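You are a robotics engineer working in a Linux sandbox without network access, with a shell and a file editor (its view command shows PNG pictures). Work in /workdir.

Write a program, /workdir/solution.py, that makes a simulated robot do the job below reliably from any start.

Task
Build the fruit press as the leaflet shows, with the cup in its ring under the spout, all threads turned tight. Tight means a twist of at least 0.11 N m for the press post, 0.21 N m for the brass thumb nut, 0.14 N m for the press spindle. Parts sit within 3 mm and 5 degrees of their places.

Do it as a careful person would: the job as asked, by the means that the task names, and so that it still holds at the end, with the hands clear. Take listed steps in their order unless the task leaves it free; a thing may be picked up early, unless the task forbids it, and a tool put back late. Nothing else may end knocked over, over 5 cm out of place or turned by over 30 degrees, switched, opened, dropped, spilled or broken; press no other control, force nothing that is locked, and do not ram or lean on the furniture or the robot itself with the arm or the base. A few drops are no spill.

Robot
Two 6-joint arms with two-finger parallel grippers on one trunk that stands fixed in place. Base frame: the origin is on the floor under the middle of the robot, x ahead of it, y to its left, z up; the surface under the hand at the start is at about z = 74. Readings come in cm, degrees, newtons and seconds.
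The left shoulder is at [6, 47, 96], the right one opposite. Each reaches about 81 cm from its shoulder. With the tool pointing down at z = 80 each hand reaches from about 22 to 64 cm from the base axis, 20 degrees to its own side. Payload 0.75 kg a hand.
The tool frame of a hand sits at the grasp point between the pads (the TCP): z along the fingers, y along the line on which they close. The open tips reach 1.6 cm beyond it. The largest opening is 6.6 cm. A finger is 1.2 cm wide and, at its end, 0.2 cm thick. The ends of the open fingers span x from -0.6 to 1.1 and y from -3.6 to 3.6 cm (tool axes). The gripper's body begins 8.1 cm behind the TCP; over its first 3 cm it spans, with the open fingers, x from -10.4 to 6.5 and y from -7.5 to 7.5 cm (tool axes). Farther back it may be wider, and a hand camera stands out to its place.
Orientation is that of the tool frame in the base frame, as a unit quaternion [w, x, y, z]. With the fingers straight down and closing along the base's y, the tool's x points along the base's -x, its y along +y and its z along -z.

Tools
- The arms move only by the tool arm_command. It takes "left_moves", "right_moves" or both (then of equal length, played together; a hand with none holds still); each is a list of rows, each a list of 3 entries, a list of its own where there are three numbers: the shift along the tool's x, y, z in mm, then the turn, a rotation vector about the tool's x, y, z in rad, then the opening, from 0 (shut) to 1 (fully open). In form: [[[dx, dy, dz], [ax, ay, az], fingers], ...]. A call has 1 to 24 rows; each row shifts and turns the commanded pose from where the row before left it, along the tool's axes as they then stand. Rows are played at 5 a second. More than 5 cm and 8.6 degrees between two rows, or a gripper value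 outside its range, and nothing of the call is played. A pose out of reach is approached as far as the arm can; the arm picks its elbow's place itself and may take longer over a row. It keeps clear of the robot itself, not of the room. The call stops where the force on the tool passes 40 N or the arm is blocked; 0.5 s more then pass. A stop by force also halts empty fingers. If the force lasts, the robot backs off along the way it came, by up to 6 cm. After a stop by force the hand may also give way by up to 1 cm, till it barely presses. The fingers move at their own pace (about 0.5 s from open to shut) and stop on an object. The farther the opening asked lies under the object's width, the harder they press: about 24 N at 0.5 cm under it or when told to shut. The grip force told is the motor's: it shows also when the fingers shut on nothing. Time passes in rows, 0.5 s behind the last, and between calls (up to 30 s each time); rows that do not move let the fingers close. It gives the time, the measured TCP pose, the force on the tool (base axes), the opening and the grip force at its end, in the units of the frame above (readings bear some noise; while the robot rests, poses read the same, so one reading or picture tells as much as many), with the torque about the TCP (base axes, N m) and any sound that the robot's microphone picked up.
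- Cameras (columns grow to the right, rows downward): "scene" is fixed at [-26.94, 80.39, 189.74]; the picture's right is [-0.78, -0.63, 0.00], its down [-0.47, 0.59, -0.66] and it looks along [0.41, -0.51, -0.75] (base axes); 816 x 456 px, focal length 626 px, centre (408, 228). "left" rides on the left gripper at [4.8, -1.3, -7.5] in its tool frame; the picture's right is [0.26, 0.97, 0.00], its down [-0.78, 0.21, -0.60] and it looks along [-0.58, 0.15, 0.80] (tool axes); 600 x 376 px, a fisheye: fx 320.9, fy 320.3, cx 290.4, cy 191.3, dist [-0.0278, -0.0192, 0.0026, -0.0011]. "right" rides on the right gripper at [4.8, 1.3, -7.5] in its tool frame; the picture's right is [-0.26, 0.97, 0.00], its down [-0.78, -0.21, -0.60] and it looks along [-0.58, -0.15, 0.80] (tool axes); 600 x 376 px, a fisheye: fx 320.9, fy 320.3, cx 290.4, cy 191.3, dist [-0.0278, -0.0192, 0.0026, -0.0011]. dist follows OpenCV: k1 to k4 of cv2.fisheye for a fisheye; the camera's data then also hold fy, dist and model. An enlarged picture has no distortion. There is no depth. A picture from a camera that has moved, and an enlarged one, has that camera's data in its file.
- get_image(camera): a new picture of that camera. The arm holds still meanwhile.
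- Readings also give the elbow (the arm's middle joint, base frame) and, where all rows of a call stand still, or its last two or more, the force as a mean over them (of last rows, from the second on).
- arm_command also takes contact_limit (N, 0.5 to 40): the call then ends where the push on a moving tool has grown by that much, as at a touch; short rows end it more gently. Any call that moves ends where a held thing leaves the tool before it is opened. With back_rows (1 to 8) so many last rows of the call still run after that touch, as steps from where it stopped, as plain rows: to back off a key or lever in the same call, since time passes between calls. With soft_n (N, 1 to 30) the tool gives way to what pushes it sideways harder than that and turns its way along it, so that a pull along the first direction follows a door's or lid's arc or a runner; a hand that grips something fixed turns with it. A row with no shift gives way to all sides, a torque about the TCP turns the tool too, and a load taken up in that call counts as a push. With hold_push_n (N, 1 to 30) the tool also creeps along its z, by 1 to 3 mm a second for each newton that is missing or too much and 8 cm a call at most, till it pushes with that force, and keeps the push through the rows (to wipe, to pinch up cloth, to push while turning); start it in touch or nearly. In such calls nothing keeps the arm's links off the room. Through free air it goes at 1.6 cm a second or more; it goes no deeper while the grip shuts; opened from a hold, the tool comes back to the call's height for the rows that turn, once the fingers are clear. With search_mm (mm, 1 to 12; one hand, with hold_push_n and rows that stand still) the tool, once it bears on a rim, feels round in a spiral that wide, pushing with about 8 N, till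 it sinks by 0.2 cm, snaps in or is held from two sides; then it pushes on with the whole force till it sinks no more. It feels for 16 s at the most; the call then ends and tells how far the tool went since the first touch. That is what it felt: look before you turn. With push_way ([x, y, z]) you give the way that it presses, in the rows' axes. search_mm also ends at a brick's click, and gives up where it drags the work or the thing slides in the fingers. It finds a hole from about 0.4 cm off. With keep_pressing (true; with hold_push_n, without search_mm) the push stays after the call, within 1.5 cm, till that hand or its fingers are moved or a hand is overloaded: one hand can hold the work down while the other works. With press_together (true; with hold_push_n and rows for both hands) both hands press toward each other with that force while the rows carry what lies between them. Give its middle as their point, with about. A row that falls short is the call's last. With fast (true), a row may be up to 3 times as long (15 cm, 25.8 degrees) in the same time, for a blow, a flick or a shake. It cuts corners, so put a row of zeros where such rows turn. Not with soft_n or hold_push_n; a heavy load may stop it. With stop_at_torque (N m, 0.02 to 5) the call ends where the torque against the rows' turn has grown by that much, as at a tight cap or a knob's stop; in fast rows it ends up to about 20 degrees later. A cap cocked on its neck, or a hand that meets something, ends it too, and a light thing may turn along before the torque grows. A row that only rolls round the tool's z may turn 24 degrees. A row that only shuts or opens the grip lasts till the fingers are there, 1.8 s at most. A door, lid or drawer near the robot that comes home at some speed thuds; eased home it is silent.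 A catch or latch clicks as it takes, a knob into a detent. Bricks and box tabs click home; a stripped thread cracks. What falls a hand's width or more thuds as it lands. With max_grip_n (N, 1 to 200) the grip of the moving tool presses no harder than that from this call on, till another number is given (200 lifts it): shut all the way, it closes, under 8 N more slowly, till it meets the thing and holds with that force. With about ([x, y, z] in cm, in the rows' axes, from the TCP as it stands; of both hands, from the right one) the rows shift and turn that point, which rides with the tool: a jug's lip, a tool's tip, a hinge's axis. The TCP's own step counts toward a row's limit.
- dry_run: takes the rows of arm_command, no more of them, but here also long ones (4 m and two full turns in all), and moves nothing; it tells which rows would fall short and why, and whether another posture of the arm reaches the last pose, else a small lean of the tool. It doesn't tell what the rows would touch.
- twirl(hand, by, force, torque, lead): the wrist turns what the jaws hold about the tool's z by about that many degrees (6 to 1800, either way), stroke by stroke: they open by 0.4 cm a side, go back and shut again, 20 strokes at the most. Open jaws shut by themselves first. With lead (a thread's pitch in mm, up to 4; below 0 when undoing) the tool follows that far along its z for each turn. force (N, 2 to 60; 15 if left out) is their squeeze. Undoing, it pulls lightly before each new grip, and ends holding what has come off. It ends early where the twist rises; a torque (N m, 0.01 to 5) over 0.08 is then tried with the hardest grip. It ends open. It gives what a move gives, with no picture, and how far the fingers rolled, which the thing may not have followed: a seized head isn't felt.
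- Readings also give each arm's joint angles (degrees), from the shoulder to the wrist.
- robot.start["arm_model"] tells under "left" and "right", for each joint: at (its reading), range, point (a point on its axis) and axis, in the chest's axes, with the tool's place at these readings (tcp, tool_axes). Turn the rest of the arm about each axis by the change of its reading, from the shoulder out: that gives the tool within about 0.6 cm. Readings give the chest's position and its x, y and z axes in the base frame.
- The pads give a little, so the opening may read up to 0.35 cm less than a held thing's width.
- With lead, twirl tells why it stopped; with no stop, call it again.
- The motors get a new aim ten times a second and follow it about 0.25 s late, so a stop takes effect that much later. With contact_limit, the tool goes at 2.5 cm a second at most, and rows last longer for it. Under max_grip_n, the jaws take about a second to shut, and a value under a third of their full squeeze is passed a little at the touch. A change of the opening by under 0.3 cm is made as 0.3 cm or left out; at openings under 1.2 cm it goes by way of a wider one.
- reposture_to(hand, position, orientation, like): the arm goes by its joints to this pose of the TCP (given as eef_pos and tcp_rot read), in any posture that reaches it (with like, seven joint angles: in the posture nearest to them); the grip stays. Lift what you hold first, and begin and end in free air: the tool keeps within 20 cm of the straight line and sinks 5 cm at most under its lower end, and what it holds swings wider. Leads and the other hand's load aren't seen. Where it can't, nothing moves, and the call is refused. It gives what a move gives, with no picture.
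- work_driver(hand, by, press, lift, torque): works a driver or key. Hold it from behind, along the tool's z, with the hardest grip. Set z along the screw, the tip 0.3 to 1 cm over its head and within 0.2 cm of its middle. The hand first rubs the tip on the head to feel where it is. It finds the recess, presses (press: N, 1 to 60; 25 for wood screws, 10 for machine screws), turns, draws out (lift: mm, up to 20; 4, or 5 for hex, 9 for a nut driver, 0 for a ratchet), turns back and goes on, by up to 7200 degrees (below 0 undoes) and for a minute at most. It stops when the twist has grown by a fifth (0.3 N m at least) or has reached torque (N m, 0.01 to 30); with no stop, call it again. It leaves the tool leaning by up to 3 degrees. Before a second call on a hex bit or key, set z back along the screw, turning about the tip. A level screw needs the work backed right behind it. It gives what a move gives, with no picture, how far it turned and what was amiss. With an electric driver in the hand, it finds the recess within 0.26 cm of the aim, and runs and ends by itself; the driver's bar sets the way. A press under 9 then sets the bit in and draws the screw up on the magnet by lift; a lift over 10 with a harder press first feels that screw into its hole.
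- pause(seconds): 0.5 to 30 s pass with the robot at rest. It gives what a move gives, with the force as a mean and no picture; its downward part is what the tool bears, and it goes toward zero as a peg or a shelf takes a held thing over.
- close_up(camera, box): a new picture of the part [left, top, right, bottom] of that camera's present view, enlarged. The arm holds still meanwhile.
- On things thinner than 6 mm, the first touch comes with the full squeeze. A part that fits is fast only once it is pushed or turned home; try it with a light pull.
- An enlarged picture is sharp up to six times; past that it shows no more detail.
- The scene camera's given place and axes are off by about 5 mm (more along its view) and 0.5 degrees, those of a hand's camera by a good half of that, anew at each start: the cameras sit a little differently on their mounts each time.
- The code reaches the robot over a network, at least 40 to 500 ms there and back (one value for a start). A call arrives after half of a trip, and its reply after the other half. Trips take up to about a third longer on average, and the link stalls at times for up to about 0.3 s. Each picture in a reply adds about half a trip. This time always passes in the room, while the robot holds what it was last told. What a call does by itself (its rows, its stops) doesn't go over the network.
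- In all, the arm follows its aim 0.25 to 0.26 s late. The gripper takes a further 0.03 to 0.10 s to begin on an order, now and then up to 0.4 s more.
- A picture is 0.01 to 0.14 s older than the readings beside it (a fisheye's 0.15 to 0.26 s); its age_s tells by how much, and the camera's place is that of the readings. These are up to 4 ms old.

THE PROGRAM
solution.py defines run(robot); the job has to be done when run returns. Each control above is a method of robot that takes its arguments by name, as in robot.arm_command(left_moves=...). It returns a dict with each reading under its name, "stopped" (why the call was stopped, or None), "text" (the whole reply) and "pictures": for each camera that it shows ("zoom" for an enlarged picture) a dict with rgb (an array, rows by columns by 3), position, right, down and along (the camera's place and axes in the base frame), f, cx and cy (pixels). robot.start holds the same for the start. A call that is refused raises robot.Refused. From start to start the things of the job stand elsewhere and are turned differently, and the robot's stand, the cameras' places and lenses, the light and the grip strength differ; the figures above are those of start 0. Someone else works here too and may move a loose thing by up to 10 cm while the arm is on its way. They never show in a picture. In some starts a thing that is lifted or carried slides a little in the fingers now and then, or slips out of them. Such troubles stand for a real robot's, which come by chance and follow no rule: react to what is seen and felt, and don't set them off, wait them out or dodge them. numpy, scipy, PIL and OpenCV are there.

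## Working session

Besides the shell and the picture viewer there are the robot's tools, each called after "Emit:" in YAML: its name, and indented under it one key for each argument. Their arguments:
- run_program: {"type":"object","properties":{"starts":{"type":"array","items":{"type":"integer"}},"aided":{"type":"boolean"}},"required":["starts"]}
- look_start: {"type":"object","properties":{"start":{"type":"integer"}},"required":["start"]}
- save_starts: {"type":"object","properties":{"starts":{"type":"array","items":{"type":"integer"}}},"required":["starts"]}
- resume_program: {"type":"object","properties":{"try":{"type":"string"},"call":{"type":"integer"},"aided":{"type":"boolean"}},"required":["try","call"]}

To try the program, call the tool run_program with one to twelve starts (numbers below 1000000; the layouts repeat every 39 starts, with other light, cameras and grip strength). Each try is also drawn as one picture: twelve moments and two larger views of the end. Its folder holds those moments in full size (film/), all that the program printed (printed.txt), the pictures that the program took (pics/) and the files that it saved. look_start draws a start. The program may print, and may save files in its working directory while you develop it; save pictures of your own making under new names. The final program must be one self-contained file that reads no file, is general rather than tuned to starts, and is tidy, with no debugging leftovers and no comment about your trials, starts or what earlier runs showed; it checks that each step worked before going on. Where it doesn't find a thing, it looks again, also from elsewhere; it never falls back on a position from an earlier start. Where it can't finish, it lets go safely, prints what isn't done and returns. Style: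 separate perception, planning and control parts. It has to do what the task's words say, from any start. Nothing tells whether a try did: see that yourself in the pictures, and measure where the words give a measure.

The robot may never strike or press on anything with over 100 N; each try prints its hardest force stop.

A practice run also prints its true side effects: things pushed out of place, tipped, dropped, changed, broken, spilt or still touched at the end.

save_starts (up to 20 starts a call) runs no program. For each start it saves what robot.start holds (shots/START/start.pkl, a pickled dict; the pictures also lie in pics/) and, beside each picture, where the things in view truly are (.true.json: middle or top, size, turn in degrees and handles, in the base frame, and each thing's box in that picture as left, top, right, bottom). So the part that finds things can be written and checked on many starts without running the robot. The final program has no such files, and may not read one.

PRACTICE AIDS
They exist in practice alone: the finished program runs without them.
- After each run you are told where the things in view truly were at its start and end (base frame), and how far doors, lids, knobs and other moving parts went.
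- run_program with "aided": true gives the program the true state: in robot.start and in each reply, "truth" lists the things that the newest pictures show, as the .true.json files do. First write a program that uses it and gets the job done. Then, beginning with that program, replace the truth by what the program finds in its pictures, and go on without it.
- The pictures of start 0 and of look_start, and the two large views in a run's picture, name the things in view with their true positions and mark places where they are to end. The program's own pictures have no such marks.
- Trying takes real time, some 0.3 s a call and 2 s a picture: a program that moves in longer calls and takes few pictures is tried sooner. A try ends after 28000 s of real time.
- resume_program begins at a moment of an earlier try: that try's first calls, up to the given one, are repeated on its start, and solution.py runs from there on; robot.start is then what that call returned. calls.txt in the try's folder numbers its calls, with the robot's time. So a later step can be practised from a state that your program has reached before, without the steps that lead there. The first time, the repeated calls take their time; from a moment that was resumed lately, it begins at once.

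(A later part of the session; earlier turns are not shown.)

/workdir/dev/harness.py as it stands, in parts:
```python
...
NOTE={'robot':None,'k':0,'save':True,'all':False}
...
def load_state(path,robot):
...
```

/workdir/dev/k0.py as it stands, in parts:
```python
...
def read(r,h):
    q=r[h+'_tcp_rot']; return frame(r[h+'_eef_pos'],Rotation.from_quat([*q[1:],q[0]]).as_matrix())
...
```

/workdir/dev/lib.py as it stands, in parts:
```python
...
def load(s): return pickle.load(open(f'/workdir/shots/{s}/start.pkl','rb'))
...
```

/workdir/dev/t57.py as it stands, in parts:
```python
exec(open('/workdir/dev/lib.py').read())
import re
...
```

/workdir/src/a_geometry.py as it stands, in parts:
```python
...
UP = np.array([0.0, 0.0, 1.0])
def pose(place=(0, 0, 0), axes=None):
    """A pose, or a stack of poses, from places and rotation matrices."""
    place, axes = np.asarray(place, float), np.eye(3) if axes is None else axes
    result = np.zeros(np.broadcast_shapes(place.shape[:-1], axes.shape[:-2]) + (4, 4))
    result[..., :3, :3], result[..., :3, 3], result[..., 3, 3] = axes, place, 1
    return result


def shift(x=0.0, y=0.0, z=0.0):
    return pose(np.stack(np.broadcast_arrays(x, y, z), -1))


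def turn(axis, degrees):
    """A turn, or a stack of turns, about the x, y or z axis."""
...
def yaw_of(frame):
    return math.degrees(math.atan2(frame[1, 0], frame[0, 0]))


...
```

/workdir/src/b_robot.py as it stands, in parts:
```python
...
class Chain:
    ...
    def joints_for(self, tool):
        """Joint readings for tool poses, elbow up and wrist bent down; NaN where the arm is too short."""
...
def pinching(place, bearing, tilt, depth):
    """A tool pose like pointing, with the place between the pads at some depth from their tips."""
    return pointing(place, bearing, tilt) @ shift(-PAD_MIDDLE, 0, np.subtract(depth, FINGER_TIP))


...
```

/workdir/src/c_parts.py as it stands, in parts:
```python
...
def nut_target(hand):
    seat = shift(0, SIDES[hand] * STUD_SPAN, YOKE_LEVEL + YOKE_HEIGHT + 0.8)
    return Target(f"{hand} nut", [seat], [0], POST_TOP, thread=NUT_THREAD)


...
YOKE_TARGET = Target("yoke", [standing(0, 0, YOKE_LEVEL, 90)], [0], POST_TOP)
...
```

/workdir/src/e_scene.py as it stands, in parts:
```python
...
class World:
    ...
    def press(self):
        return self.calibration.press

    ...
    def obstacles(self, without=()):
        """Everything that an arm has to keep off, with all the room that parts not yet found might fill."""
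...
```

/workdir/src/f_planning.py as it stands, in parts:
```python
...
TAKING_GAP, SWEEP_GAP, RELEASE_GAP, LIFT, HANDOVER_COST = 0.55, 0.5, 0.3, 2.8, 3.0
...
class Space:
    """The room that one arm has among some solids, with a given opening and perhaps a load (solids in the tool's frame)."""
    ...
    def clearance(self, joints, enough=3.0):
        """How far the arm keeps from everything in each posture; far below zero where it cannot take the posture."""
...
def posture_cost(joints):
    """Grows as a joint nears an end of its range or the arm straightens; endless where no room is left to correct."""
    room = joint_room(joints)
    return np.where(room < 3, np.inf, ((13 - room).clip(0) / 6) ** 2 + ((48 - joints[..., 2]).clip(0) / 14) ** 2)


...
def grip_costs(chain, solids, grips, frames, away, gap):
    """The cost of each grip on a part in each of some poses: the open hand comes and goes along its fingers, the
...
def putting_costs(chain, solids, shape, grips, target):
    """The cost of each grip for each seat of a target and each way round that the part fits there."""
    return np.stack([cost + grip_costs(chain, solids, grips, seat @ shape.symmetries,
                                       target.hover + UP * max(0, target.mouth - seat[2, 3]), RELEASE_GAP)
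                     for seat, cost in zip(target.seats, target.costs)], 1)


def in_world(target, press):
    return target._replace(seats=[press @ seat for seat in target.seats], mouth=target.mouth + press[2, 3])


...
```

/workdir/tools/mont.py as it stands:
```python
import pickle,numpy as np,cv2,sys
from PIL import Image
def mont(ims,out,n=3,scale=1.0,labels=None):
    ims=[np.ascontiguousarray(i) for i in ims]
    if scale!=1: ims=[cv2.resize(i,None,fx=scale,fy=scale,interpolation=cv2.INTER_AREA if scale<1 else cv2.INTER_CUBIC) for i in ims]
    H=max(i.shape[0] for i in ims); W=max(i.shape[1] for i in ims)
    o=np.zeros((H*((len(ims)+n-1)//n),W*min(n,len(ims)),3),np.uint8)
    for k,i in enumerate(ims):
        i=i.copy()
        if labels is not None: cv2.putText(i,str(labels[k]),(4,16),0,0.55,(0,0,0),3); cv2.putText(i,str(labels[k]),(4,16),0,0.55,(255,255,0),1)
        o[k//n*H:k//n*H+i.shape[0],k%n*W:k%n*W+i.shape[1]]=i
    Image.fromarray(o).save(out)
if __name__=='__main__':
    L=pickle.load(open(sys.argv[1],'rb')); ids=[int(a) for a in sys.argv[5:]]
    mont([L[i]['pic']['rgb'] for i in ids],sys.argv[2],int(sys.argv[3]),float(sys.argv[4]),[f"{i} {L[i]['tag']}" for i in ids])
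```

```bash
cd /workdir
ls runs | tail -14; ls runs/036_start34 runs/036_start34/state runs/036_start16/state; cat dev/lib.py; tail -12 runs/036_start34/notes.txt; grep -n "pick\|seat" runs/036_start16/notes.txt
```

```text
035_start7
035_start8
036_start0
036_start11
036_start16
036_start19
036_start21
036_start23
036_start25
036_start26
036_start29
036_start34
036_start36
036_start8
runs/036_start16/state:
101_ram.pkl
255_leftpost.pkl
356_rightpost.pkl
401_stuckleftnut.pkl
401_yoke.pkl
633_rightnut.pkl
703_stuckspindle.pkl
71_survey.pkl

runs/036_start34:
calls.pkl
calls.txt
cases
film
film.png
notes.txt
pics
printed.txt
show
solution.py
state

runs/036_start34/state:
232_leftpost.pkl
338_rightpost.pkl
338_stuckyoke.pkl
361_cup.pkl
363_park.pkl
365_park.pkl
65_survey.pkl
87_ram.pkl
"""dev: loads the src modules into one namespace, plus drawing helpers"""
import glob,sys,pickle,json,time
sys.path.insert(0,'/workdir/tools')
for _f in sorted(glob.glob('/workdir/src/*.py')): exec(compile(open(_f).read(),_f,'exec'))
from mont import mont
np.set_printoptions(suppress=True,linewidth=200,precision=2)
def load(s): return pickle.load(open(f'/workdir/shots/{s}/start.pkl','rb'))
def truth(s,cam='scene'): return json.load(open(glob.glob(f'/workdir/shots/{s}/pics/*{cam}.true.json')[0]))
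def draw(pic,items,s=1.0,colour=(0,255,255),crop=None):
    im=cv2.resize(pic.rgb,None,fx=s,fy=s,interpolation=cv2.INTER_CUBIC); allu=[]
    for shape,frame in items:
        P=shape.outline(moved(inv(frame),pic.camera[:3,3]))[0]; P=P[pic.shows(frame,P,shape.solids)]
        for u in (pic.pixels(moved(inv(pic.camera)@frame,P))+0.5)*s-0.5:
            cv2.circle(im,tuple(np.round(u*16).astype(int)),12,colour,-1,cv2.LINE_AA,4); allu.append(u)
    cs,_=cv2.findContours(cv2.resize(pic.covered,None,fx=s,fy=s),cv2.RETR_EXTERNAL,cv2.CHAIN_APPROX_SIMPLE); cv2.drawContours(im,cs,-1,(255,0,255),1)
    if crop and allu:
        c=np.mean([np.min(allu,0),np.max(allu,0)],0); im=cv2.getRectSubPix(im,(crop,crop),tuple(map(float,np.round(c)+.5*(1-crop%2))))
    return im
exec(open('/workdir/dev/harness.py').read())
def run_pictures(folder,cal,upto=10**9):
    out=[]
    for i,(n,kw,e) in enumerate(read_calls(folder)[:upto]):
        if 'left_joint angles' in e: last=e
        if n=='close_up' and kw['camera'] in SIDES:
            h=kw['camera']; p=Picture(unpack(e)['pictures']['zoom']); p.hand,p.joints,p.n,p.reply=h,joint_reading(last,h),i+1,last
            p.camera=cal.chains[h].camera(p.joints); p.robot_solids=[]; p.anchored=None; p.loads=[]
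            for sign in (1,-1): p.cover(moved(inv(cal.chains[h].mount), finger_corners(last[h+'_gripper_width'], sign, (1.7, -4.4, -5.6))), 0.012 * p.focal)
            out.append(p)
    return out

def calibrated(name):
    mounts,press,S=pickle.load(open('/workdir/dev/sight2.pkl','rb'))[name]; cal=Calibration(mounts); cal.expect(press[:2,3],2)
    for s in S: cal.add(*s[:4])
    return cal
[351] anchor right support=0.86 seen=180 err=[-0.03  0.26  0.3   0.37  0.05  0.02]
[351] measure cup left support=0.64 seen=99 err=[-0.17  0.09 -0.15  0.4   1.21 -0.01]
[351] measure cup right support=0.64 seen=99 err=[-0.17  0.09 -0.15  0.4   1.21 -0.01]
[354] approach 0 off=0.34 miss=[-0.21 -0.27  0.16] force=[-2.7  3.3  2.5]
[355] approach 1 off=0.09 miss=[ 0.01 -0.08  0.17] force=[-2.1  2.6  2.3]
[355] slid at=[ 0.01 -0.08  0.07 -0.15 -0.31 -0.55] force=[-2.1  2.6  2.3]
[359] side view merit=15.75 stay=True sight=[-30.66  -9.52  14.01] across=0.57
[360] anchor left support=0.66 seen=118 err=[ 0.03 -0.12  0.24 -0.08  0.07  0.03]
[361] anchor right support=0.77 seen=333 err=[ 0.01  0.24  0.33  0.4   0.01 -0.1 ]
[361] measure cup left support=0.90 seen=80 err=[ 0.   -0.    0.   -0.07  0.03  0.  ]
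[361] measure cup right support=0.90 seen=80 err=[ 0.   -0.    0.   -0.07  0.03  0.  ]
[361] placed cup off=[ 0.   -0.    0.   -0.07  0.03  0.  ] at=[-12.2  -0.    1.2] yaw=0.00
24:[71] pick ram left cost=0.14 width=2.90 at=[-0.07  0.   10.11] tilt=19.77
28:[78] seat ram cost=0.07 seat=0
50:[101] pick post 1 left cost=0.89 width=1.80 at=[ 0.   0.  10.3] tilt=49.91
55:[108] seat left post cost=0.43 seat=0
105:[255] pick post 2 right cost=0.32 width=1.80 at=[ 0.   0.  10.3] tilt=29.93
110:[261] seat right post cost=0.16 seat=0
167:[356] pick yoke right cost=6.44 width=3.00 at=[2.5 0.  1. ] tilt=0.39
171:[362] seat yoke cost=inf seat=0
180:[379] seat yoke cost=0.43 seat=0
201:[401] pick nut 1 right cost=0.76 width=3.00 at=[-0.05  0.    1.14] tilt=29.69
206:[407] seat right nut cost=0.16 seat=0
286:[633] pick spindle right cost=1.20 width=2.60 at=[0.43 0.   7.97] tilt=60.02
292:[642] seat spindle cost=0.60 seat=3
```

```bash
cd /workdir; export OMP_NUM_THREADS=1 OPENBLAS_NUM_THREADS=1; cat > dev/t60.py <<'E'
exec(open('/workdir/dev/lib.py').read()); NOTE['save']=False
class R:
    start=load(0)
for folder,state,what in (('runs/036_start34','338_stuck','yoke'),('runs/036_start16','401_stuck','nut')):
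    job=load_state(glob.glob(folder+'/state/'+state+'*')[0],R); W=job.world
    parts,target=([W.yoke],YOKE_TARGET) if what=='yoke' else (W.nuts,nut_target('left'))
    print(folder,W.press[:3,3],[ (p.pose[:3,3],yaw_of(p.pose)) for p in parts])
    shape=parts[0].shape; T=in_world(target,W.press)
    variants = np.concatenate([shape.symmetries @ lean for lean in [np.eye(4), *shape.leans]])
    frames = np.concatenate([part.pose @ variants for part in parts])
    for hand,chain in W.calibration.chains.items():
        takes=grip_costs(chain, W.obstacles(parts if len(parts) == 1 else ()), shape.grips, frames, LIFT * UP, TAKING_GAP)
        puts=putting_costs(chain, W.obstacles(parts), shape, shape.grips, T).min((1, 2))
        print(hand,'take',takes.min(1).round(1),'\nput',puts.round(1))
    print([ (p.name,p.pose[:3,3].round(1),round(yaw_of(p.pose))) for p in W.loose if p.pose is not None])
E
python dev/t60.py
```

```text
runs/036_start34 [41.22 14.6  74.  ] [(array([ 24.65, -15.45,  73.88]), 95.01449602961182)]
left take [inf inf inf inf inf inf inf inf inf inf inf inf inf inf inf inf inf inf inf inf inf inf inf inf inf inf inf inf inf inf inf inf inf inf inf inf inf inf inf inf inf inf inf inf inf inf inf inf inf
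 inf inf inf inf inf inf inf inf inf inf inf inf inf inf inf inf inf inf inf inf inf inf inf inf inf inf inf inf inf inf inf inf inf inf inf] 
put [3.6 2.  1.9 1.8 1.8 1.8 1.8 1.8 1.9 1.9 2.  2.  2.1 2.2 2.2 2.3 2.4 2.5 1.6 1.2 1.1 1.  1.  1.  1.  1.  1.1 1.1 1.2 1.2 1.3 1.4 1.4 inf 0.4 0.3 0.2 0.1 0.  0.  0.  0.  0.  0.1 0.1 0.2 0.2 0.3 0.9
 inf 1.6 1.4 1.3 1.2 1.1 1.  1.  1.  1.  1.  1.1 1.1 1.2 1.2 1.3 1.4 1.4 2.4 2.2 2.1 2.  1.9 1.8 1.8 1.8 1.8 1.8 1.9 1.9 2.  2.  2.1 2.2 2.2]
right take [inf inf inf inf inf inf inf inf inf inf inf inf inf inf inf inf inf inf inf inf inf inf inf inf inf inf inf inf inf inf inf inf inf inf inf inf inf inf inf inf inf inf inf inf inf inf inf inf inf
 inf inf inf inf inf inf inf inf inf inf inf inf inf inf inf inf inf inf inf inf inf inf inf inf inf inf inf inf inf inf inf inf inf inf inf] 
put [inf inf inf inf inf inf inf inf inf inf inf 6.7 2.3 2.2 2.2 2.3 2.4 2.5 inf inf inf inf inf inf inf inf inf inf inf inf inf 1.7 1.4 inf 0.9 inf inf inf inf inf inf inf inf inf inf inf inf inf inf
 inf 1.6 1.4 3.3 inf inf inf inf inf inf inf inf inf inf inf inf inf inf 2.4 2.2 2.2 inf inf inf inf inf inf inf inf inf inf inf inf inf inf]
[('stave rack', array([42.8, 43.5, 74. ]), 88), ('post rack', array([ 33.1, -16.8,  73.9]), 89), ('hoop', array([ 51.4, -10.6,  73.9]), 173), ('ram', array([41.3, 14.7, 79.7]), -1), ('yoke', array([ 24.7, -15.5,  73.9]), 95), ('cup', array([40.2, 62.6, 74.1]), 0), ('leaflet', array([ 67.3, -15.1,  73.8]), -8), ('spindle', array([ 45.1, -28.9,  74. ]), 16)]
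runs/036_start16 [50.33  9.88 74.  ] [(array([ 47.33, -18.59,  76.74]), 93.03623641096321), (array([ 47.92, -29.77,  76.69]), 93.03623641096321)]
left take [inf inf inf inf inf inf inf inf inf inf inf inf inf inf inf inf inf inf inf inf] 
put [0.6 0.4 0.3 0.2 0.1 0.  0.  0.  0.  0.  0.1 0.1 0.2 0.2 0.3 0.4 0.4 0.5 0.6 0.7]
right take [1.6 1.  0.8 0.6 0.4 0.2 0.  0.1 0.2 0.3 0.4 0.5 0.6 0.7 0.8 0.9 1.  1.1 1.1 1.2] 
put [inf inf inf inf inf inf inf inf inf inf inf inf inf inf inf inf inf inf inf inf]
[('stave rack', array([60.3, 37.5, 74. ]), 120), ('post rack', array([ 47.6, -24.2,  73.9]), 93), ('hoop', array([ 62.1, -25.4,  73.9]), 173), ('ram', array([50.4,  9.9, 79.6]), 0), ('yoke', array([50.4,  9.8, 92.2]), 90), ('cup', array([34. , 55.9, 74. ]), 0), ('leaflet', array([ 73.6, -15.5,  73.9]), 4), ('spindle', array([ 47.7, -24.1,  74.3]), -177)]
```

View /workdir/runs/036_start34/film.png

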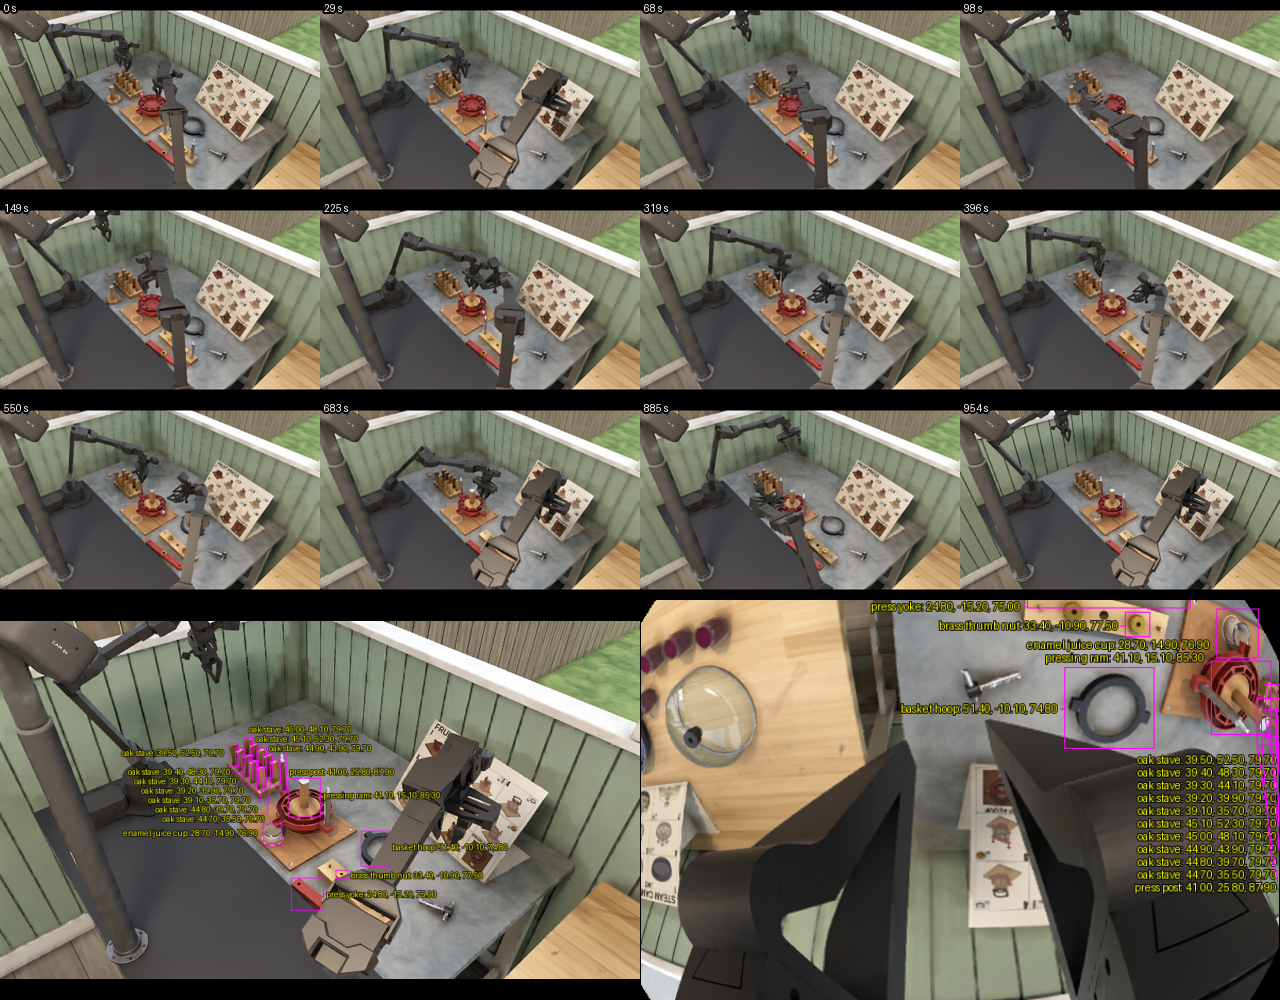

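```bash
cd /workdir; export OMP_NUM_THREADS=1 OPENBLAS_NUM_THREADS=1; cat > dev/t61.py <<'E'
exec(open('/workdir/dev/lib.py').read()); NOTE['save']=False
class R:
    start=load(0)
job=load_state(glob.glob('runs/036_start34/state/338_stuck*')[0],R); W=job.world
chain=W.calibration.chains['right']; part=W.yoke
obs=W.obstacles([part])
for lean in (0,10,-10,15,-15,20,-20):
  L=shift(z=1.05) @ turn("x", lean) @ shift(z=-0.9) if lean else np.eye(4)
  for sym in (0,180):
    for tilt in (-20,0,20,40):
        T=part.pose@turn('z',sym)@L@pinching((0,0,.9),0,tilt,.5)
        q=np.array([chain.joints_for(T@shift(z=-b)) for b in (0,2,5)])
        if posture_cost(q).max()<5:
            cl=[Space(chain,[o],4.1).clearance(q,.6).min() for o in obs]
            print(lean,sym,tilt,posture_cost(q).max().round(1),np.argmin(cl),round(min(cl),2),np.sort(cl)[:3])
E
python dev/t61.py; cat dev/t32.py; grep -n "STOP\|FAIL\|Trying\|HEARD" runs/036_start25/printed.txt runs/036_start26/printed.txt | cut -c1-250
```

```text
0 0 -20 0.0 1 -1.2 [-1.2  0.1  0.6]
0 0 0 0.0 1 -0.36 [-0.36  0.24  0.6 ]
0 0 20 0.1 1 -0.44 [-0.44  0.1   0.6 ]
0 0 40 0.0 1 -0.35 [-0.35  0.03  0.6 ]
0 180 -20 0.1 1 -0.43 [-0.43  0.1   0.6 ]
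0 180 0 0.0 1 -0.33 [-0.33  0.24  0.6 ]
0 180 20 0.0 1 -1.07 [-1.07  0.1   0.6 ]
0 180 40 0.6 1 -1.53 [-1.53  0.03  0.6 ]
10 0 -20 0.0 0 -0.12 [-0.12  0.6   0.6 ]
10 0 0 0.0 0 0.02 [0.02 0.6  0.6 ]
10 0 20 0.0 0 -0.12 [-0.12  0.6   0.6 ]
10 0 40 0.0 0 -0.19 [-0.19  0.53  0.6 ]
10 180 0 1.6 1 -1.74 [-1.74  0.04  0.6 ]
-10 0 -20 0.0 1 -2.67 [-2.67 -0.1   0.6 ]
-10 0 0 0.0 1 -1.74 [-1.74  0.04  0.6 ]
-10 180 -20 0.0 0 -0.12 [-0.12  0.6   0.6 ]
-10 180 0 0.0 0 0.02 [0.02 0.6  0.6 ]
-10 180 20 0.0 0 -0.12 [-0.12  0.6   0.6 ]
-10 180 40 0.0 0 -0.19 [-0.19 -0.07  0.6 ]
15 0 -20 0.0 0 -0.3 [-0.3  0.6  0.6]
15 0 0 0.0 0 -0.16 [-0.16  0.6   0.6 ]
15 0 20 0.0 0 -0.29 [-0.29  0.6   0.6 ]
15 0 40 0.0 0 -0.36 [-0.36  0.12  0.39]
-15 0 -20 0.0 1 -3.31 [-3.31 -0.28  0.6 ]
-15 0 0 0.0 1 -2.47 [-2.47 -0.14  0.6 ]
-15 180 -20 0.0 0 -0.3 [-0.3  0.6  0.6]
-15 180 0 0.0 0 -0.16 [-0.16  0.6   0.6 ]
-15 180 20 0.0 0 -0.29 [-0.29  0.6   0.6 ]
-15 180 40 0.0 0 -0.36 [-0.36  0.6   0.6 ]
20 0 -20 0.0 0 -0.46 [-0.46  0.6   0.6 ]
20 0 0 0.0 0 -0.33 [-0.33  0.6   0.6 ]
20 0 20 0.0 0 -0.46 [-0.46  0.38  0.6 ]
20 0 40 0.0 0 -0.53 [-0.53 -0.33 -0.24]
-20 0 -20 0.0 1 -3.88 [-3.88 -0.45  0.6 ]
-20 0 0 0.0 1 -3.26 [-3.26 -0.31  0.6 ]
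-20 0 40 0.4 1 -3.2 [-3.2  -0.51  0.6 ]
-20 180 -20 0.0 0 -0.46 [-0.46  0.31  0.6 ]
-20 180 0 0.0 0 -0.33 [-0.33  0.6   0.6 ]
-20 180 20 0.0 0 -0.46 [-0.46  0.6   0.6 ]
-20 180 40 0.0 0 -0.53 [-0.53  0.5   0.6 ]
exec(open('/workdir/dev/lib.py').read())
folder,name,a,b=sys.argv[1],sys.argv[2],int(sys.argv[3]),int(sys.argv[4])
for i,(n,kw,e) in list(enumerate(read_calls(folder)))[a:b]:
    o=[(o['centre'],o['yaw'],o['tilt']) for o in true_things(e) if name in o['name']]
    print(i+1,n,e.get('t'),o[:2],e.get('left_eef_pos'),e.get('left_gripper_width'),e.get('right_eef_pos'),e.get('right_gripper_width'))
runs/036_start25/printed.txt:1:survey ok 133; ram ok 72; leftpost ok 353; rightpost ok 284; yoke ok 85;    STOP 505 stopped in row 3 (left hand): the held thing left the tool; the commanded pose is now the measured one
runs/036_start25/printed.txt:2:   STOP 539 stopped in row 6 (left hand): the torque grew by the amount asked; the commanded pose is now the measured one
runs/036_start25/printed.txt:3:   STOP 544 stopped in row 6 (left hand): the torque grew by the amount asked; the commanded pose is now the measured one
runs/036_start25/printed.txt:4:leftnut ok 372; rightnut ok 506; spindle ok 45; crank ok 208;    STOP 939 stopped in row 5 (left hand): the held thing left the tool; the commanded pose is now the measured one
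runs/036_start25/printed.txt:6:FAIL cup 939 Stuck('the left arm was stopped on its way')
runs/036_start26/printed.txt:1:survey ok 148; ram ok 72; Trying again, since the post 1 has to be found again: it has left the fingers.
runs/036_start26/printed.txt:3:FAIL leftpost 108 h
```

```bash
cd /workdir; grep -l "left the tool" runs/*/printed.txt; grep -h "Trying again" runs/*/printed.txt | sed 's/.*Trying/Trying/' | sort | uniq -c; grep -c "hand over" runs/03*/notes.txt | grep -v ":0"; grep "hand over" runs/036*/notes.txt
```

```text
runs/031_start21/printed.txt
runs/031_start23/printed.txt
runs/031_start26/printed.txt
runs/033_start26/printed.txt
runs/036_start25/printed.txt
      1 Trying again, since the post 1 has to be found again: it has left the fingers.
      4 Trying again, since the ram has to be found again: it is no longer where it was.
      2 Trying again, since the ram has to be found again: the fingers missed it.
runs/031_start26/notes.txt:1
runs/032_start26/notes.txt:1
runs/033_start26/notes.txt:1
runs/036_start16/notes.txt:1
runs/036_start25/notes.txt:1
runs/036_start16/notes.txt:[362] hand over yoke cost=1.50 at=[-2.58  0.    0.96]
runs/036_start25/notes.txt:[369] hand over yoke cost=1.44 at=[-2.58  0.    0.96]
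```

```bash
cd /workdir; export OMP_NUM_THREADS=1 OPENBLAS_NUM_THREADS=1; grep -h "left the tool" runs/*/printed.txt | cut -c1-200; echo; python dev/t32.py runs/036_start25 cup 927 940; python dev/t32.py runs/036_start26 post 98 108; grep -n "^\[\(49[0-9]\|50[0-9]\|51[0-5]\)\]" runs/036_start25/notes.txt | cut -c1-220; sed -n 935,940p runs/036_start25/calls.txt | cut -c1-200;  tail -5 runs/036_start26/notes.txt; grep "pick nut" runs/036*/notes.txt
```

```text
   STOP 282 stopped in row 4 (left hand): the held thing left the tool; the commanded pose is now the measured one
   STOP 324 stopped in row 15 (left hand): the held thing left the tool; the commanded pose is now the measured one
   STOP 329 stopped in row 5 (left hand): the held thing left the tool; the commanded pose is now the measured one
   STOP 363 stopped in row 12 (left hand): the held thing left the tool; the commanded pose is now the measured one
   STOP 793 stopped in row 6 (right hand): the held thing left the tool; the commanded pose is now the measured one
survey ok 133; ram ok 72; leftpost ok 353; rightpost ok 284; yoke ok 85;    STOP 505 stopped in row 3 (left hand): the held thing left the tool; the commanded pose is now the measured one
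leftnut ok 372; rightnut ok 506; spindle ok 45; crank ok 208;    STOP 939 stopped in row 5 (left hand): the held thing left the tool; the commanded pose is now the measured one

928 arm_command 2067.0 [([56.6, 55.7, 75.7], 153.0, 0)] [43.43, 6.84, 101.65] 1.99 [49.3, -1.95, 104.33] 3.55
929 arm_command 2070.9 [([56.6, 55.7, 75.7], 153.0, 0)] [30.08, 40.89, 118.02] 1.99 [49.33, -1.95, 104.34] 3.55
930 arm_command 2076.0 [([56.6, 55.7, 75.7], 153.0, 0)] [56.39, 55.43, 83.18] 6.59 [49.35, -1.96, 104.33] 3.55
931 close_up None [([56.6, 55.7, 75.7], 153.0, 0)] None None None None
932 arm_command 2078.2 [([56.6, 55.7, 75.7], 153.0, 0)] [56.71, 55.8, 79.69] 6.59 [49.36, -1.96, 104.32] 3.55
933 arm_command 2079.7 [([56.6, 55.7, 75.7], 153.0, 0)] [56.51, 55.62, 77.89] 6.59 [49.37, -1.96, 104.31] 3.55
934 arm_command 2081.4 [([56.6, 55.7, 75.7], 153.0, 0)] [56.7, 55.63, 77.92] 6.59 [49.37, -1.96, 104.31] 3.55
935 arm_command 2083.0 [([56.6, 55.6, 75.7], 153.0, 0)] [56.69, 55.64, 77.85] 5.34 [49.38, -1.96, 104.3] 3.55
936 arm_command 2084.9 [([56.4, 55.6, 78.4], 153.0, 0)] [56.46, 55.59, 80.53] 5.34 [49.37, -2.01, 104.26] 3.55
937 arm_command 2088.4 [([56.5, 55.6, 78.5], 153.0, 0)] [56.51, 55.6, 80.71] 5.34 [39.79, 0.24, 101.44] 3.55
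938 arm_command 2091.7 [([56.5, 55.6, 78.6], 153.0, 0)] [56.58, 55.59, 80.81] 5.34 [32.26, -4.92, 83.37] 3.55
939 arm_command 2094.6 [([55.6, 55.5, 75.7], 154.0, 0)] [56.05, 55.4, 87.9] 0.0 [32.19, -4.95, 83.19] 3.55
940 reposture_to 2095.6 [([55.6, 55.5, 75.7], 154.0, 0)] [56.09, 55.41, 87.89] 0.0 [32.19, -4.95, 83.19] 3.55
99 arm_command 246.4 [([45.2, -10.2, 83.7], -90.0, 0)] [44.83, -9.62, 86.45] 2.9 [30.05, -41.11, 117.99] 6.61
100 arm_command 248.2 [([45.2, -10.2, 83.7], -90.0, 0)] [44.98, -9.46, 86.6] 2.9 [30.04, -41.12, 117.98] 6.61
101 arm_command 249.7 [([45.3, -10.2, 83.7], -90.0, 1)] [45.04, -9.58, 86.72] 1.73 [30.03, -41.12, 117.98] 6.61
102 arm_command 251.6 [([45.2, -10.1, 83.8], -81.0, 1)] [45.29, -9.92, 90.04] 0.67 [30.02, -41.12, 117.98] 6.61
103 arm_command 252.7 [([45.2, -10.1, 83.7], -81.0, 1)] [45.34, -10.01, 90.55] 1.67 [30.01, -41.12, 117.97] 6.61
104 arm_command 255.0 [([45.2, -10.1, 83.7], -81.0, 0)] [43.99, -6.34, 95.04] 1.67 [29.99, -41.1, 117.98] 6.61
105 arm_command 257.2 [([45.2, -10.1, 83.7], -81.0, 0)] [39.97, 0.92, 100.32] 1.67 [29.98, -41.11, 117.98] 6.61
106 close_up None [([45.2, -10.1, 83.7], -81.0, 0)] None None None None
107 arm_command 259.9 [([45.2, -10.1, 83.7], -81.0, 0)] [49.98, 7.16, 96.46] 1.67 [29.97, -41.11, 117.99] 6.61
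108 close_up None [([45.2, -10.1, 83.7], -81.0, 0)] None None None None
220:[493] side view merit=1.52 stay=False sight=[-18.12 -12.69   9.68] across=0.78
221:[496] anchor left support=0.77 seen=101 err=[-0.02  0.07 -0.17 -0.01 -0.11 -0.02]
222:[497] anchor right support=0.75 seen=96 err=[-0.06  0.   -0.05 -0.    0.07  0.02]
223:[497] measure nut 1 left support=0.91 seen=89 err=[ 0.   -0.   -0.   -0.04  0.01 -0.  ]
224:[497] measure nut 1 right support=0.91 seen=89 err=[ 0.   -0.   -0.   -0.04  0.01 -0.  ]
225:[497] placed nut 1 off=[ 0.   -0.   -0.   -0.04  0.01 -0.  ] at=[ 0.   10.8  19.76] yaw=-0.00
935 2083.0 s arm_command
936 2084.9 s arm_command
937 2088.4 s arm_command
938 2091.7 s arm_command
939 2094.6 s arm_command
940 2095.6 s reposture_to
[248] anchor left support=0.79 seen=115 err=[ 0.07 -0.07  0.22 -0.01  0.63  0.02]
[249] anchor right support=0.63 seen=356 err=[ 0.03  0.05 -0.38 -0.28  0.03  0.08]
[249] measure cup left support=0.66 seen=202 err=[ 0.04  0.03 -0.01  0.6  -0.76 -0.  ]
[249] measure cup right support=0.66 seen=202 err=[ 0.04  0.03 -0.01  0.6  -0.76 -0.  ]
[249] placed cup off=[ 0.04  0.03 -0.01  0.6  -0.76 -0.  ] at=[-12.16   0.03   1.19] yaw=-0.01
runs/036_start0/notes.txt:[391] pick nut 1 left cost=1.45 width=3.00 at=[-0.07  0.    1.12] tilt=44.81
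runs/036_start0/notes.txt:[575] pick nut 2 right cost=0.31 width=3.00 at=[-0.03  0.    1.15] tilt=14.78
runs/036_start16/notes.txt:[401] pick nut 1 right cost=0.76 width=3.00 at=[-0.05  0.    1.14] tilt=29.69
runs/036_start19/notes.txt:[431] pick nut 1 right cost=1.22 width=3.00 at=[-0.06  0.    1.13] tilt=39.92
runs/036_start19/notes.txt:[629] pick nut 2 right cost=0.20 width=3.00 at=[-0.02  0.    1.15] tilt=9.72
runs/036_start23/notes.txt:[395] pick nut 2 right cost=1.76 width=3.00 at=[-0.09  0.    1.1 ] tilt=59.92
runs/036_start23/notes.txt:[583] pick nut 1 right cost=0.31 width=3.00 at=[-0.03  0.    1.15] tilt=14.67
runs/036_start25/notes.txt:[400] pick nut 1 left cost=1.37 width=3.00 at=[-0.06  0.    1.13] tilt=39.86
runs/036_start25/notes.txt:[554] pick nut 2 right cost=0.52 width=3.00 at=[0.03 0.   1.14] tilt=19.68
runs/036_start29/notes.txt:[429] pick nut 1 left cost=0.94 width=3.00 at=[-0.06  0.    1.13] tilt=35.09
runs/036_start29/notes.txt:[606] pick nut 2 right cost=0.45 width=3.00 at=[-0.03  0.    1.14] tilt=19.58
runs/036_start8/notes.txt:[456] pick nut 1 right cost=2.60 width=3.00 at=[-0.09  0.    1.09] tilt=64.81
runs/036_start8/notes.txt:[655] pick nut 2 right cost=0.48 width=3.00 at=[-0.03  0.    1.14] tilt=19.96
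```

```bash
cd /workdir; export OMP_NUM_THREADS=1 OPENBLAS_NUM_THREADS=1; for s in 19 29 0; do echo == $s; awk '/pick spindle/{f=1} f' runs/036_start$s/notes.txt | grep -v "anchor\|side view" | head -42 | cut -c1-175 | sed 's/force=\[.*torque.*//' ; done
```

```text
== 19
[838] pick spindle right cost=4.04 width=1.40 at=[ 0.04 -0.14  5.43] tilt=5.25
[840] locate spindle support=0.54 seen=70 err=[-0.05 -0.02  0.04 -0.87  0.56 -0.06]
[842] approach 0 off=0.53 miss=[ 0.19 -0.02  0.5 ] force=[0.4 0.1 2. ]
[843] approach 1 off=0.13 miss=[ 0.08 -0.1  -0.05] force=[1.  0.9 1. ]
[844] closed spindle width=1.25 wanted=1.40 error=[0.11 0.05 0.06 0.19 0.16 0.17] grip=25.90
[845] seat spindle cost=0.99 seat=4
[852] measure spindle left support=0.62 seen=118 err=[-0.13  0.42 -0.02  1.55  0.54  0.2 ]
[852] measure spindle right support=0.62 seen=118 err=[-0.13  0.42 -0.02  1.55  0.54  0.2 ]
[853] approach 0 off=0.12 miss=[ 0.1  -0.06  0.48] force=[-0.4  1.4 -0.5]
[854] approach 1 off=0.07 miss=[ 0.   -0.07  0.52] force=[-0.3  0.4 -0.7]
[855] pushed goal=-0.45 at=[-0.01 -0.03 -0.13 -0.17 -0.12  0.13] force=[-0.6  1.8 -1.1]
[861] measure spindle left support=0.56 seen=158 err=[ 0.01 -0.   -0.63 -0.09 -0.05 -0.45]
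[861] measure spindle right support=0.56 seen=158 err=[ 0.01 -0.   -0.63 -0.09 -0.05 -0.45]
[861] placed spindle off=[ 0.01 -0.   -0.63 -0.09 -0.05 -0.45] at=[ 0.01  0.01 19.25] yaw=59.54
[861] crank Crank(merit=-39.0, hand='right', bearing=42.99336713814338, tilt=30, first=312.9933671381434) 
[866] push 0 a=46 lag=0.09 up=0.06 F=4.70 
[867] push 0 a=76 lag=-0.04 up=0.02 F=0.59 
[868] push 0 a=106 lag=-0.18 up=0.09 F=1.67 
[869] push 0 a=136 lag=0.10 up=-0.05 F=3.86 
[870] push 0 a=166 lag=0.01 up=-0.05 F=5.61 
[871] push 0 a=196 lag=-0.02 up=-0.10 F=5.97 
[872] push 0 a=210 lag=-0.00 up=-0.02 F=4.56 
[875] measure spindle left support=0.19 seen=162 err=[-0.03 -0.02  0.06  0.97 -0.35 12.73]
[875] measure spindle right support=0.19 seen=162 err=[-0.03 -0.02  0.06  0.97 -0.35 12.73]
[877] pick cup left cost=0.08 width=5.45 at=[0.  0.  2.5] tilt=14.96
[880] locate cup support=0.70 seen=136 err=[ 0.12 -0.01  0.33 -0.09  0.05 -0.  ]
[882] approach 0 off=0.08 miss=[-0.06  0.05  0.01] force=[ 0.9 -1.2  1.1]
[883] closed cup width=5.36 wanted=5.45 error=[-0.02 -0.08 -0.   -0.19  0.12  0.01] grip=26.00
[884] seat cup cost=0.04 seat=0
[891] measure cup left support=0.55 seen=206 err=[ 0.04 -0.11 -0.07 -0.72 -0.27  0.  ]
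[891] measure cup right support=0.55 seen=206 err=[ 0.04 -0.11 -0.07 -0.72 -0.27  0.  ]
[894] approach 0 off=0.01 miss=[-0.01 -0.01  0.18] force=[-3.5  5.5  0.6]
[894] slid at=[-0.01 -0.01  0.08 -0.06 -0.21  0.22] force=[-3.5  5.5  0.6]
[900] measure cup left support=0.55 seen=246 err=[ 0.03  0.03 -0.04  0.56 -0.1  -0.  ]
[900] measure cup right support=0.55 seen=246 err=[ 0.03  0.03 -0.04  0.56 -0.1  -0.  ]
[900] placed cup off=[ 0.03  0.03 -0.04  0.56 -0.1  -0.  ] at=[-12.17   0.03   1.16] yaw=-0.00
== 29
[747] pick spindle left cost=3.66 width=1.40 at=[-0.04 -0.14  5.43] tilt=5.07
[750] locate spindle support=0.48 seen=71 err=[-0.   -0.11  0.   -0.72  1.11  0.17]
[752] approach 0 off=0.09 miss=[-0.07 -0.02  0.05] force=[-1.2  3.5  0.3]
[753] closed spindle width=1.27 wanted=1.40 error=[ 0.07 -0.   -0.05  0.19  0.02  0.23] grip=26.20
[754] seat spindle cost=0.99 seat=2
[759] measure spindle left support=0.64 seen=125 err=[0.03 0.22 0.   0.06 0.11 1.18]
[759] measure spindle right support=0.64 seen=125 err=[0.03 0.22 0.   0.06 0.11 1.18]
[760] approach 0 off=0.25 miss=[-0.21 -0.13  0.39] force=[ 0.   0.3 -0.3]
[761] approach 1 off=0.04 miss=[-0.03  0.02  0.41] force=[ 0.3 -0.6  0.1]
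[762] pushed goal=-0.45 at=[ 0.08 -0.01 -0.19  0.01  0.25  0.34] force=[-0.5  1.3 -1.1]
[768] measure spindle left support=0.61 seen=157 err=[ 0.01  0.   -0.65 -0.33  0.24  1.85]
[768] measure spindle right support=0.61 seen=157 err=[ 0.01  0.   -0.65 -0.33  0.24  1.85]
[768] placed spindle off=[ 0.01  0.   -0.65 -0.33  0.24  1.85] at=[ 0.01  0.01 19.23] yaw=31.86
[768] crank Crank(merit=-22.5, hand='left', bearing=-43.043835582412484, tilt=15, first=211.9561644175875) 
[773] push 0 a=153 lag=-0.01 up=0.10 F=5.24 
[774] push 0 a=183 lag=0.13 up=0.03 F=5.37 
[775] push 0 a=210 lag=0.06 up=-0.00 F=5.33 
[778] measure spindle left support=0.62 seen=185 err=[-0.01  0.02 -0.05 -0.32  0.12  2.2 ]
[778] measure spindle right support=0.62 seen=185 err=[-0.01  0.02 -0.05 -0.32  0.12  2.2 ]
[778] placed spindle off=[-0.01  0.02 -0.05 -0.32  0.12  2.2 ] at=[ 0.    0.03 19.18] yaw=-19.70
[778] bar 0 a=51.83 finger=209.04 z=19.18
[781] push 1 a=30 lag=0.05 up=0.06 F=4.91 
[782] push 1 a=60 lag=0.10 up=0.10 F=1.94 
[783] push 1 a=90 lag=0.51 up=0.01 F=1.82 
[784] push 1 a=120 lag=0.13 up=0.01 F=4.53 
[785] push 1 a=150 lag=0.19 up=-0.03 F=6.66 
[786] push 1 a=180 lag=0.15 up=0.01 F=7.20 
[787] push 1 a=210 lag=0.23 up=0.02 F=4.91 
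[790] measure spindle left support=0.64 seen=181 err=[-0.02  0.03 -0.29 -0.25  0.11  3.25]
[790] measure spindle right support=0.64 seen=181 err=[-0.02  0.03 -0.29 -0.25  0.11  3.25]
[790] placed spindle off=[-0.02  0.03 -0.29 -0.25  0.11  3.25] at=[-0.    0.02 18.89] yaw=-15.75
[790] bar 1 a=47.88 finger=206.15 z=18.89
[793] push 2 a=30 lag=0.12 up=0.05 F=4.62 
[794] push 2 a=60 lag=0.14 up=0.05 F=1.79 
[795] push 2 a=90 lag=0.61 up=-0.00 F=2.18 
[796] push 2 a=120 lag=0.21 up=0.03 F=3.03 
[797] push 2 a=150 lag=0.11 up=0.08 F=4.60 
[798] push 2 a=180 lag=-0.01 up=-0.01 F=6.32 
[799] push 2 a=210 lag=0.17 up=0.04 F=4.73 
[802] measure spindle left support=0.63 seen=178 err=[-0.01  0.02 -0.31 -0.31  0.05  3.18]
[802] measure spindle right support=0.63 seen=178 err=[-0.01  0.02 -0.31 -0.31  0.05  3.18]
[802] placed spindle off=[-0.01  0.02 -0.31 -0.31  0.05  3.18] at=[ 0.    0.01 18.58] yaw=-16.90
== 0
[751] pick spindle right cost=4.39 width=1.40 at=[ 0.03 -0.13  5.33] tilt=29.30
[753] locate spindle support=0.53 seen=83 err=[-0.13 -0.03  0.04 -1.28 -0.01  0.07]
[755] approach 0 off=0.19 miss=[ 0.12 -0.13 -0.07] force=[-5.4 -4.   1.1]
[756] closed spindle width=1.27 wanted=1.40 error=[-0.08 -0.15  0.07  0.29  0.15 -0.11] grip=24.40
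[757] seat spindle cost=1.80 seat=7
[762] measure spindle left support=0.63 seen=121 err=[-0.08  0.36 -0.25  1.14  0.49  0.91]
[762] measure spindle right support=0.63 seen=121 err=[-0.08  0.36 -0.25  1.14  0.49  0.91]
[763] approach 0 off=0.10 miss=[ 0.1  -0.01  0.37] force=[-2.3 -4.3 -1.1]
[764] pushed goal=-0.45 at=[-0.1  -0.14 -0.09 -0.84 -0.46 -0.07] force=[-1.8 -4.7 -0.4]
[770] measure spindle left support=0.35 seen=146 err=[-0.11 -0.85 -0.45 -7.81 -5.41 -2.05]
[770] measure spindle right support=0.35 seen=146 err=[-0.11 -0.85 -0.45 -7.81 -5.41 -2.05]
[770] pick cup left cost=0.00 width=5.45 at=[0.  0.  2.5] tilt=0.22
[772] locate cup support=0.74 seen=116 err=[-0.03  0.08 -0.05  0.04 -1.21 -0.04]
[774] approach 0 off=0.10 miss=[0.02 0.07 0.08] force=[1.5 0.8 0.9]
[775] closed cup width=5.47 wanted=5.45 error=[-0.03  0.06 -0.07 -0.21  0.22  0.21] grip=23.50
[776] seat cup cost=0.00 seat=0
[782] measure cup left support=0.67 seen=101 err=[-0.12  0.08 -0.17  0.75  0.25 -0.  ]
[782] measure cup right support=0.67 seen=101 err=[-0.12  0.08 -0.17  0.75  0.25 -0.  ]
[785] approach 0 off=0.25 miss=[-0.21 -0.14  0.18] force=[-2.2  3.7  0.8]
[786] approach 1 off=0.13 miss=[-0.11 -0.08  0.19] force=[-3.1  3.8  3.7]
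[787] approach 2 off=0.14 miss=[-0.08 -0.12  0.19] force=[-1.7  3.5  1.7]
[788] approach 3 off=0.16 miss=[-0.16 -0.02  0.18] force=[-1.9  2.7  1.2]
[789] approach 4 off=0.15 miss=[0.15 0.   0.18] force=[-2.2  3.   1.8]
[790] approach 5 off=0.11 miss=[-0.04 -0.1   0.17] force=[-3.   3.8  3.3]
[790] slid at=[-0.04 -0.1   0.07 -0.1  -0.23 -0.26] force=[-3.   3.8  3.3]
[796] measure cup left support=0.84 seen=85 err=[-0.02 -0.   -0.01 -0.03  0.37 -0.  ]
[796] measure cup right support=0.84 seen=85 err=[-0.02 -0.   -0.01 -0.03  0.37 -0.  ]
[796] placed cup off=[-0.02 -0.   -0.01 -0.03  0.37 -0.  ] at=[-12.22  -0.     1.19] yaw=-0.00
```

```bash
cd /workdir; export OMP_NUM_THREADS=1 OPENBLAS_NUM_THREADS=1; awk '/pick spindle/{f=1} f' runs/036_start16/notes.txt | grep -v "side view\|spindle right" | head -42 | cut -c1-155; grep "placed yoke" runs/036*/notes.txt; ls runs/036_start16/show | tail -22; cat dev/sh.py
```

```text
[636] locate spindle support=0.71 seen=79 err=[ 0.03 -0.    0.01 -0.71 -0.5  -0.7 ]
[638] approach 0 off=0.39 miss=[-0.28 -0.26 -0.07] force=[-1.8 -1.8  1.5]
[639] approach 1 off=0.28 miss=[-0.2  -0.2   0.03] force=[-1.6 -1.6  1.3]
[640] approach 2 off=0.10 miss=[-0.02 -0.09  0.03] force=[-2.1 -1.2  2.2]
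[641] closed spindle width=2.49 wanted=2.60 error=[-0.01 -0.09 -0.03 -0.03 -0.11 -0.05] grip=33.00
[642] seat spindle cost=0.60 seat=3
[646] anchor left support=0.54 seen=135 err=[-0.32  0.1  -0.07 -0.02  0.16 -0.28]
[647] anchor right support=0.74 seen=128 err=[-0.06  0.06 -0.04  0.06  0.21  0.24]
[647] measure spindle left support=0.60 seen=151 err=[-0.08  0.01  0.04 -0.1   0.15 -1.52]
[648] approach 0 off=0.29 miss=[0.29 0.04 0.05] force=[ 1.8  3.1 -1.2]
[649] approach 1 off=0.26 miss=[0.1  0.24 0.42] force=[ 0.7  2.5 -1.4]
[650] approach 2 off=0.27 miss=[-0.23  0.14  0.53] force=[ 1.   0.1 -0.2]
[651] approach 3 off=0.10 miss=[-0.1  -0.    0.16] force=[ 1.2  2.2 -1.2]
[652] approach 4 off=0.10 miss=[0.09 0.04 0.87] force=[ 0.3 -0.6 -0.3]
[653] pushed goal=-0.45 at=[ 0.04 -0.01  0.32 -0.02 -0.46 -0.08] force=[-0.7 -1.1 -0.1]
[656] anchor left support=0.57 seen=132 err=[-0.39  0.07 -0.04  0.01  0.2  -0.38]
[657] anchor right support=0.73 seen=131 err=[-0.03  0.08 -0.02  0.08  0.22  0.21]
[657] measure spindle left support=0.58 seen=151 err=[-0.03  0.02 -0.    0.06 -0.13 -0.14]
[658] approach 0 off=0.14 miss=[0.05 0.13 0.56] force=[ 0.9  1.  -0.8]
[659] approach 1 off=0.18 miss=[-0.06  0.17  0.35] force=[ 1.5  2.7 -0.3]
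[660] approach 2 off=0.06 miss=[0.04 0.04 0.46] force=[ 0.4  1.3 -0.1]
[661] pushed goal=-0.45 at=[ 0.18 -0.01  0.37  0.27 -0.62  0.08] force=[ 0.   0.3 -0.3]
[665] anchor left support=0.66 seen=229 err=[-0.1  -0.14  0.01 -0.23  0.32 -0.19]
[666] anchor right support=0.75 seen=128 err=[ 0.05  0.07 -0.01  0.06  0.09  0.2 ]
[666] measure spindle left support=0.66 seen=145 err=[-0.06 -0.02 -0.01 -0.28  0.17  0.26]
[667] approach 0 off=0.38 miss=[-0.01  0.38  0.32] force=[-0.3 -1.4 -1.9]
[668] approach 1 off=0.12 miss=[-0.1   0.06  0.33] force=[ 1.6  0.9 -1.6]
[669] approach 2 off=0.07 miss=[-0.07  0.02  0.52] force=[ 1.3  1.2 -1.6]
[670] pushed goal=-0.45 at=[ 0.11 -0.06  0.32 -0.05 -0.56  0.23] force=[ 0.2 -0.1 -1. ]
[674] anchor left support=0.75 seen=238 err=[-0.03  0.04  0.   -0.02  0.21 -0.06]
[675] anchor right support=0.75 seen=126 err=[-0.04  0.07 -0.01  0.12  0.2   0.2 ]
[675] measure spindle left support=0.65 seen=138 err=[ 0.06 -0.03 -0.01 -0.22  0.1   0.06]
[676] approach 0 off=0.32 miss=[0.12 0.29 0.66] force=[ 1.1  0.6 -1. ]
[677] approach 1 off=0.34 miss=[ 0.31 -0.14  0.92] force=[ 0.4 -0.7 -0.9]
[678] approach 2 off=0.30 miss=[-0.25  0.15  0.31] force=[0.8 1.4 0.4]
[679] approach 3 off=0.11 miss=[-0.02  0.1   0.72] force=[ 0.   0.1 -1.6]
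[680] approach 4 off=0.12 miss=[-0.11 -0.01 -0.02] force=[ 1.5  2.8 -0.1]
[681] approach 5 off=0.10 miss=[0.07 0.07 0.85] force=[-0.4 -0.3 -0.9]
[682] pushed goal=-0.45 at=[ 0.03  0.05  0.16  0.24 -0.07 -0.  ] force=[ 0.1  1.4 -0.8]
[686] anchor left support=0.67 seen=223 err=[-0.03  0.11  0.08  0.04  0.29  0.14]
[687] anchor right support=0.77 seen=134 err=[0.02 0.1  0.   0.1  0.15 0.17]
[687] measure spindle left support=0.74 seen=143 err=[-0.05  0.01 -0.01 -0.02 -0.04  1.83]
runs/036_start0/notes.txt:[391] placed yoke off=[ 0.04 -0.02  0.01 -0.42  0.01  0.01] at=[ 0.02  0.04 18.19] yaw=90.01
runs/036_start16/notes.txt:[401] placed yoke off=[-0.1  -0.02 -0.   -0.75  0.04  0.04] at=[ 0.02 -0.1  18.18] yaw=90.04
runs/036_start19/notes.txt:[431] placed yoke off=[ 0.08 -0.01  0.01  0.03 -0.18 -0.1 ] at=[ 0.01  0.08 18.19] yaw=89.90
runs/036_start23/notes.txt:[395] placed yoke off=[ 0.12 -0.01 -0.01  0.05  0.07 -0.07] at=[ 0.01  0.12 18.17] yaw=89.93
runs/036_start25/notes.txt:[400] placed yoke off=[-0.06 -0.    0.    0.08 -0.11  0.02] at=[ 0.   -0.06 18.18] yaw=90.02
runs/036_start29/notes.txt:[429] placed yoke off=[ 0.07 -0.    0.01 -0.04 -0.05 -0.03] at=[ 0.    0.07 18.19] yaw=89.97
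runs/036_start8/notes.txt:[456] placed yoke off=[ 0.01 -0.    0.   -0.07 -0.05 -0.04] at=[ 0.    0.01 18.18] yaw=89.95
0647_measure_spindle_left.jpg
0647_measure_spindle_right.jpg
0656_anchor_left.jpg
0657_anchor_right.jpg
0657_measure_spindle_left.jpg
0657_measure_spindle_right.jpg
0665_anchor_left.jpg
0666_anchor_right.jpg
0666_measure_spindle_left.jpg
0666_measure_spindle_right.jpg
0674_anchor_left.jpg
0675_anchor_right.jpg
0675_measure_spindle_left.jpg
0675_measure_spindle_right.jpg
0686_anchor_left.jpg
0687_anchor_right.jpg
0687_measure_spindle_left.jpg
0687_measure_spindle_right.jpg
0694_anchor_left.jpg
0695_anchor_right.jpg
0695_measure_spindle_left.jpg
0695_measure_spindle_right.jpg
import sys,glob,cv2
sys.path.insert(0,'/workdir/tools')
from mont import mont
run=sorted(glob.glob(f'/workdir/runs/{int(sys.argv[1].split(":")[0]):03d}_start'+(sys.argv[1].split(':')[1] if ':' in sys.argv[1] else '*')))[0]
n=int(sys.argv[2]); s=float(sys.argv[3]); fs=[]
for p in sys.argv[4:]:
    a,_,b=p.partition('_'); fs+=sorted(glob.glob(f'{run}/show/{int(a):04d}_{b}*' if a.isdigit() else f'{run}/show/*{p}*'))
mont([cv2.imread(f)[...,::-1] for f in fs],'/tmp/m.png',n,s,[f.split('/')[-1][:-4] for f in fs]); print(len(fs))
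```

```bash
cd /workdir; python dev/sh.py 36:16 2 1.0 665_anchor 666_measure
```

```text
3
```

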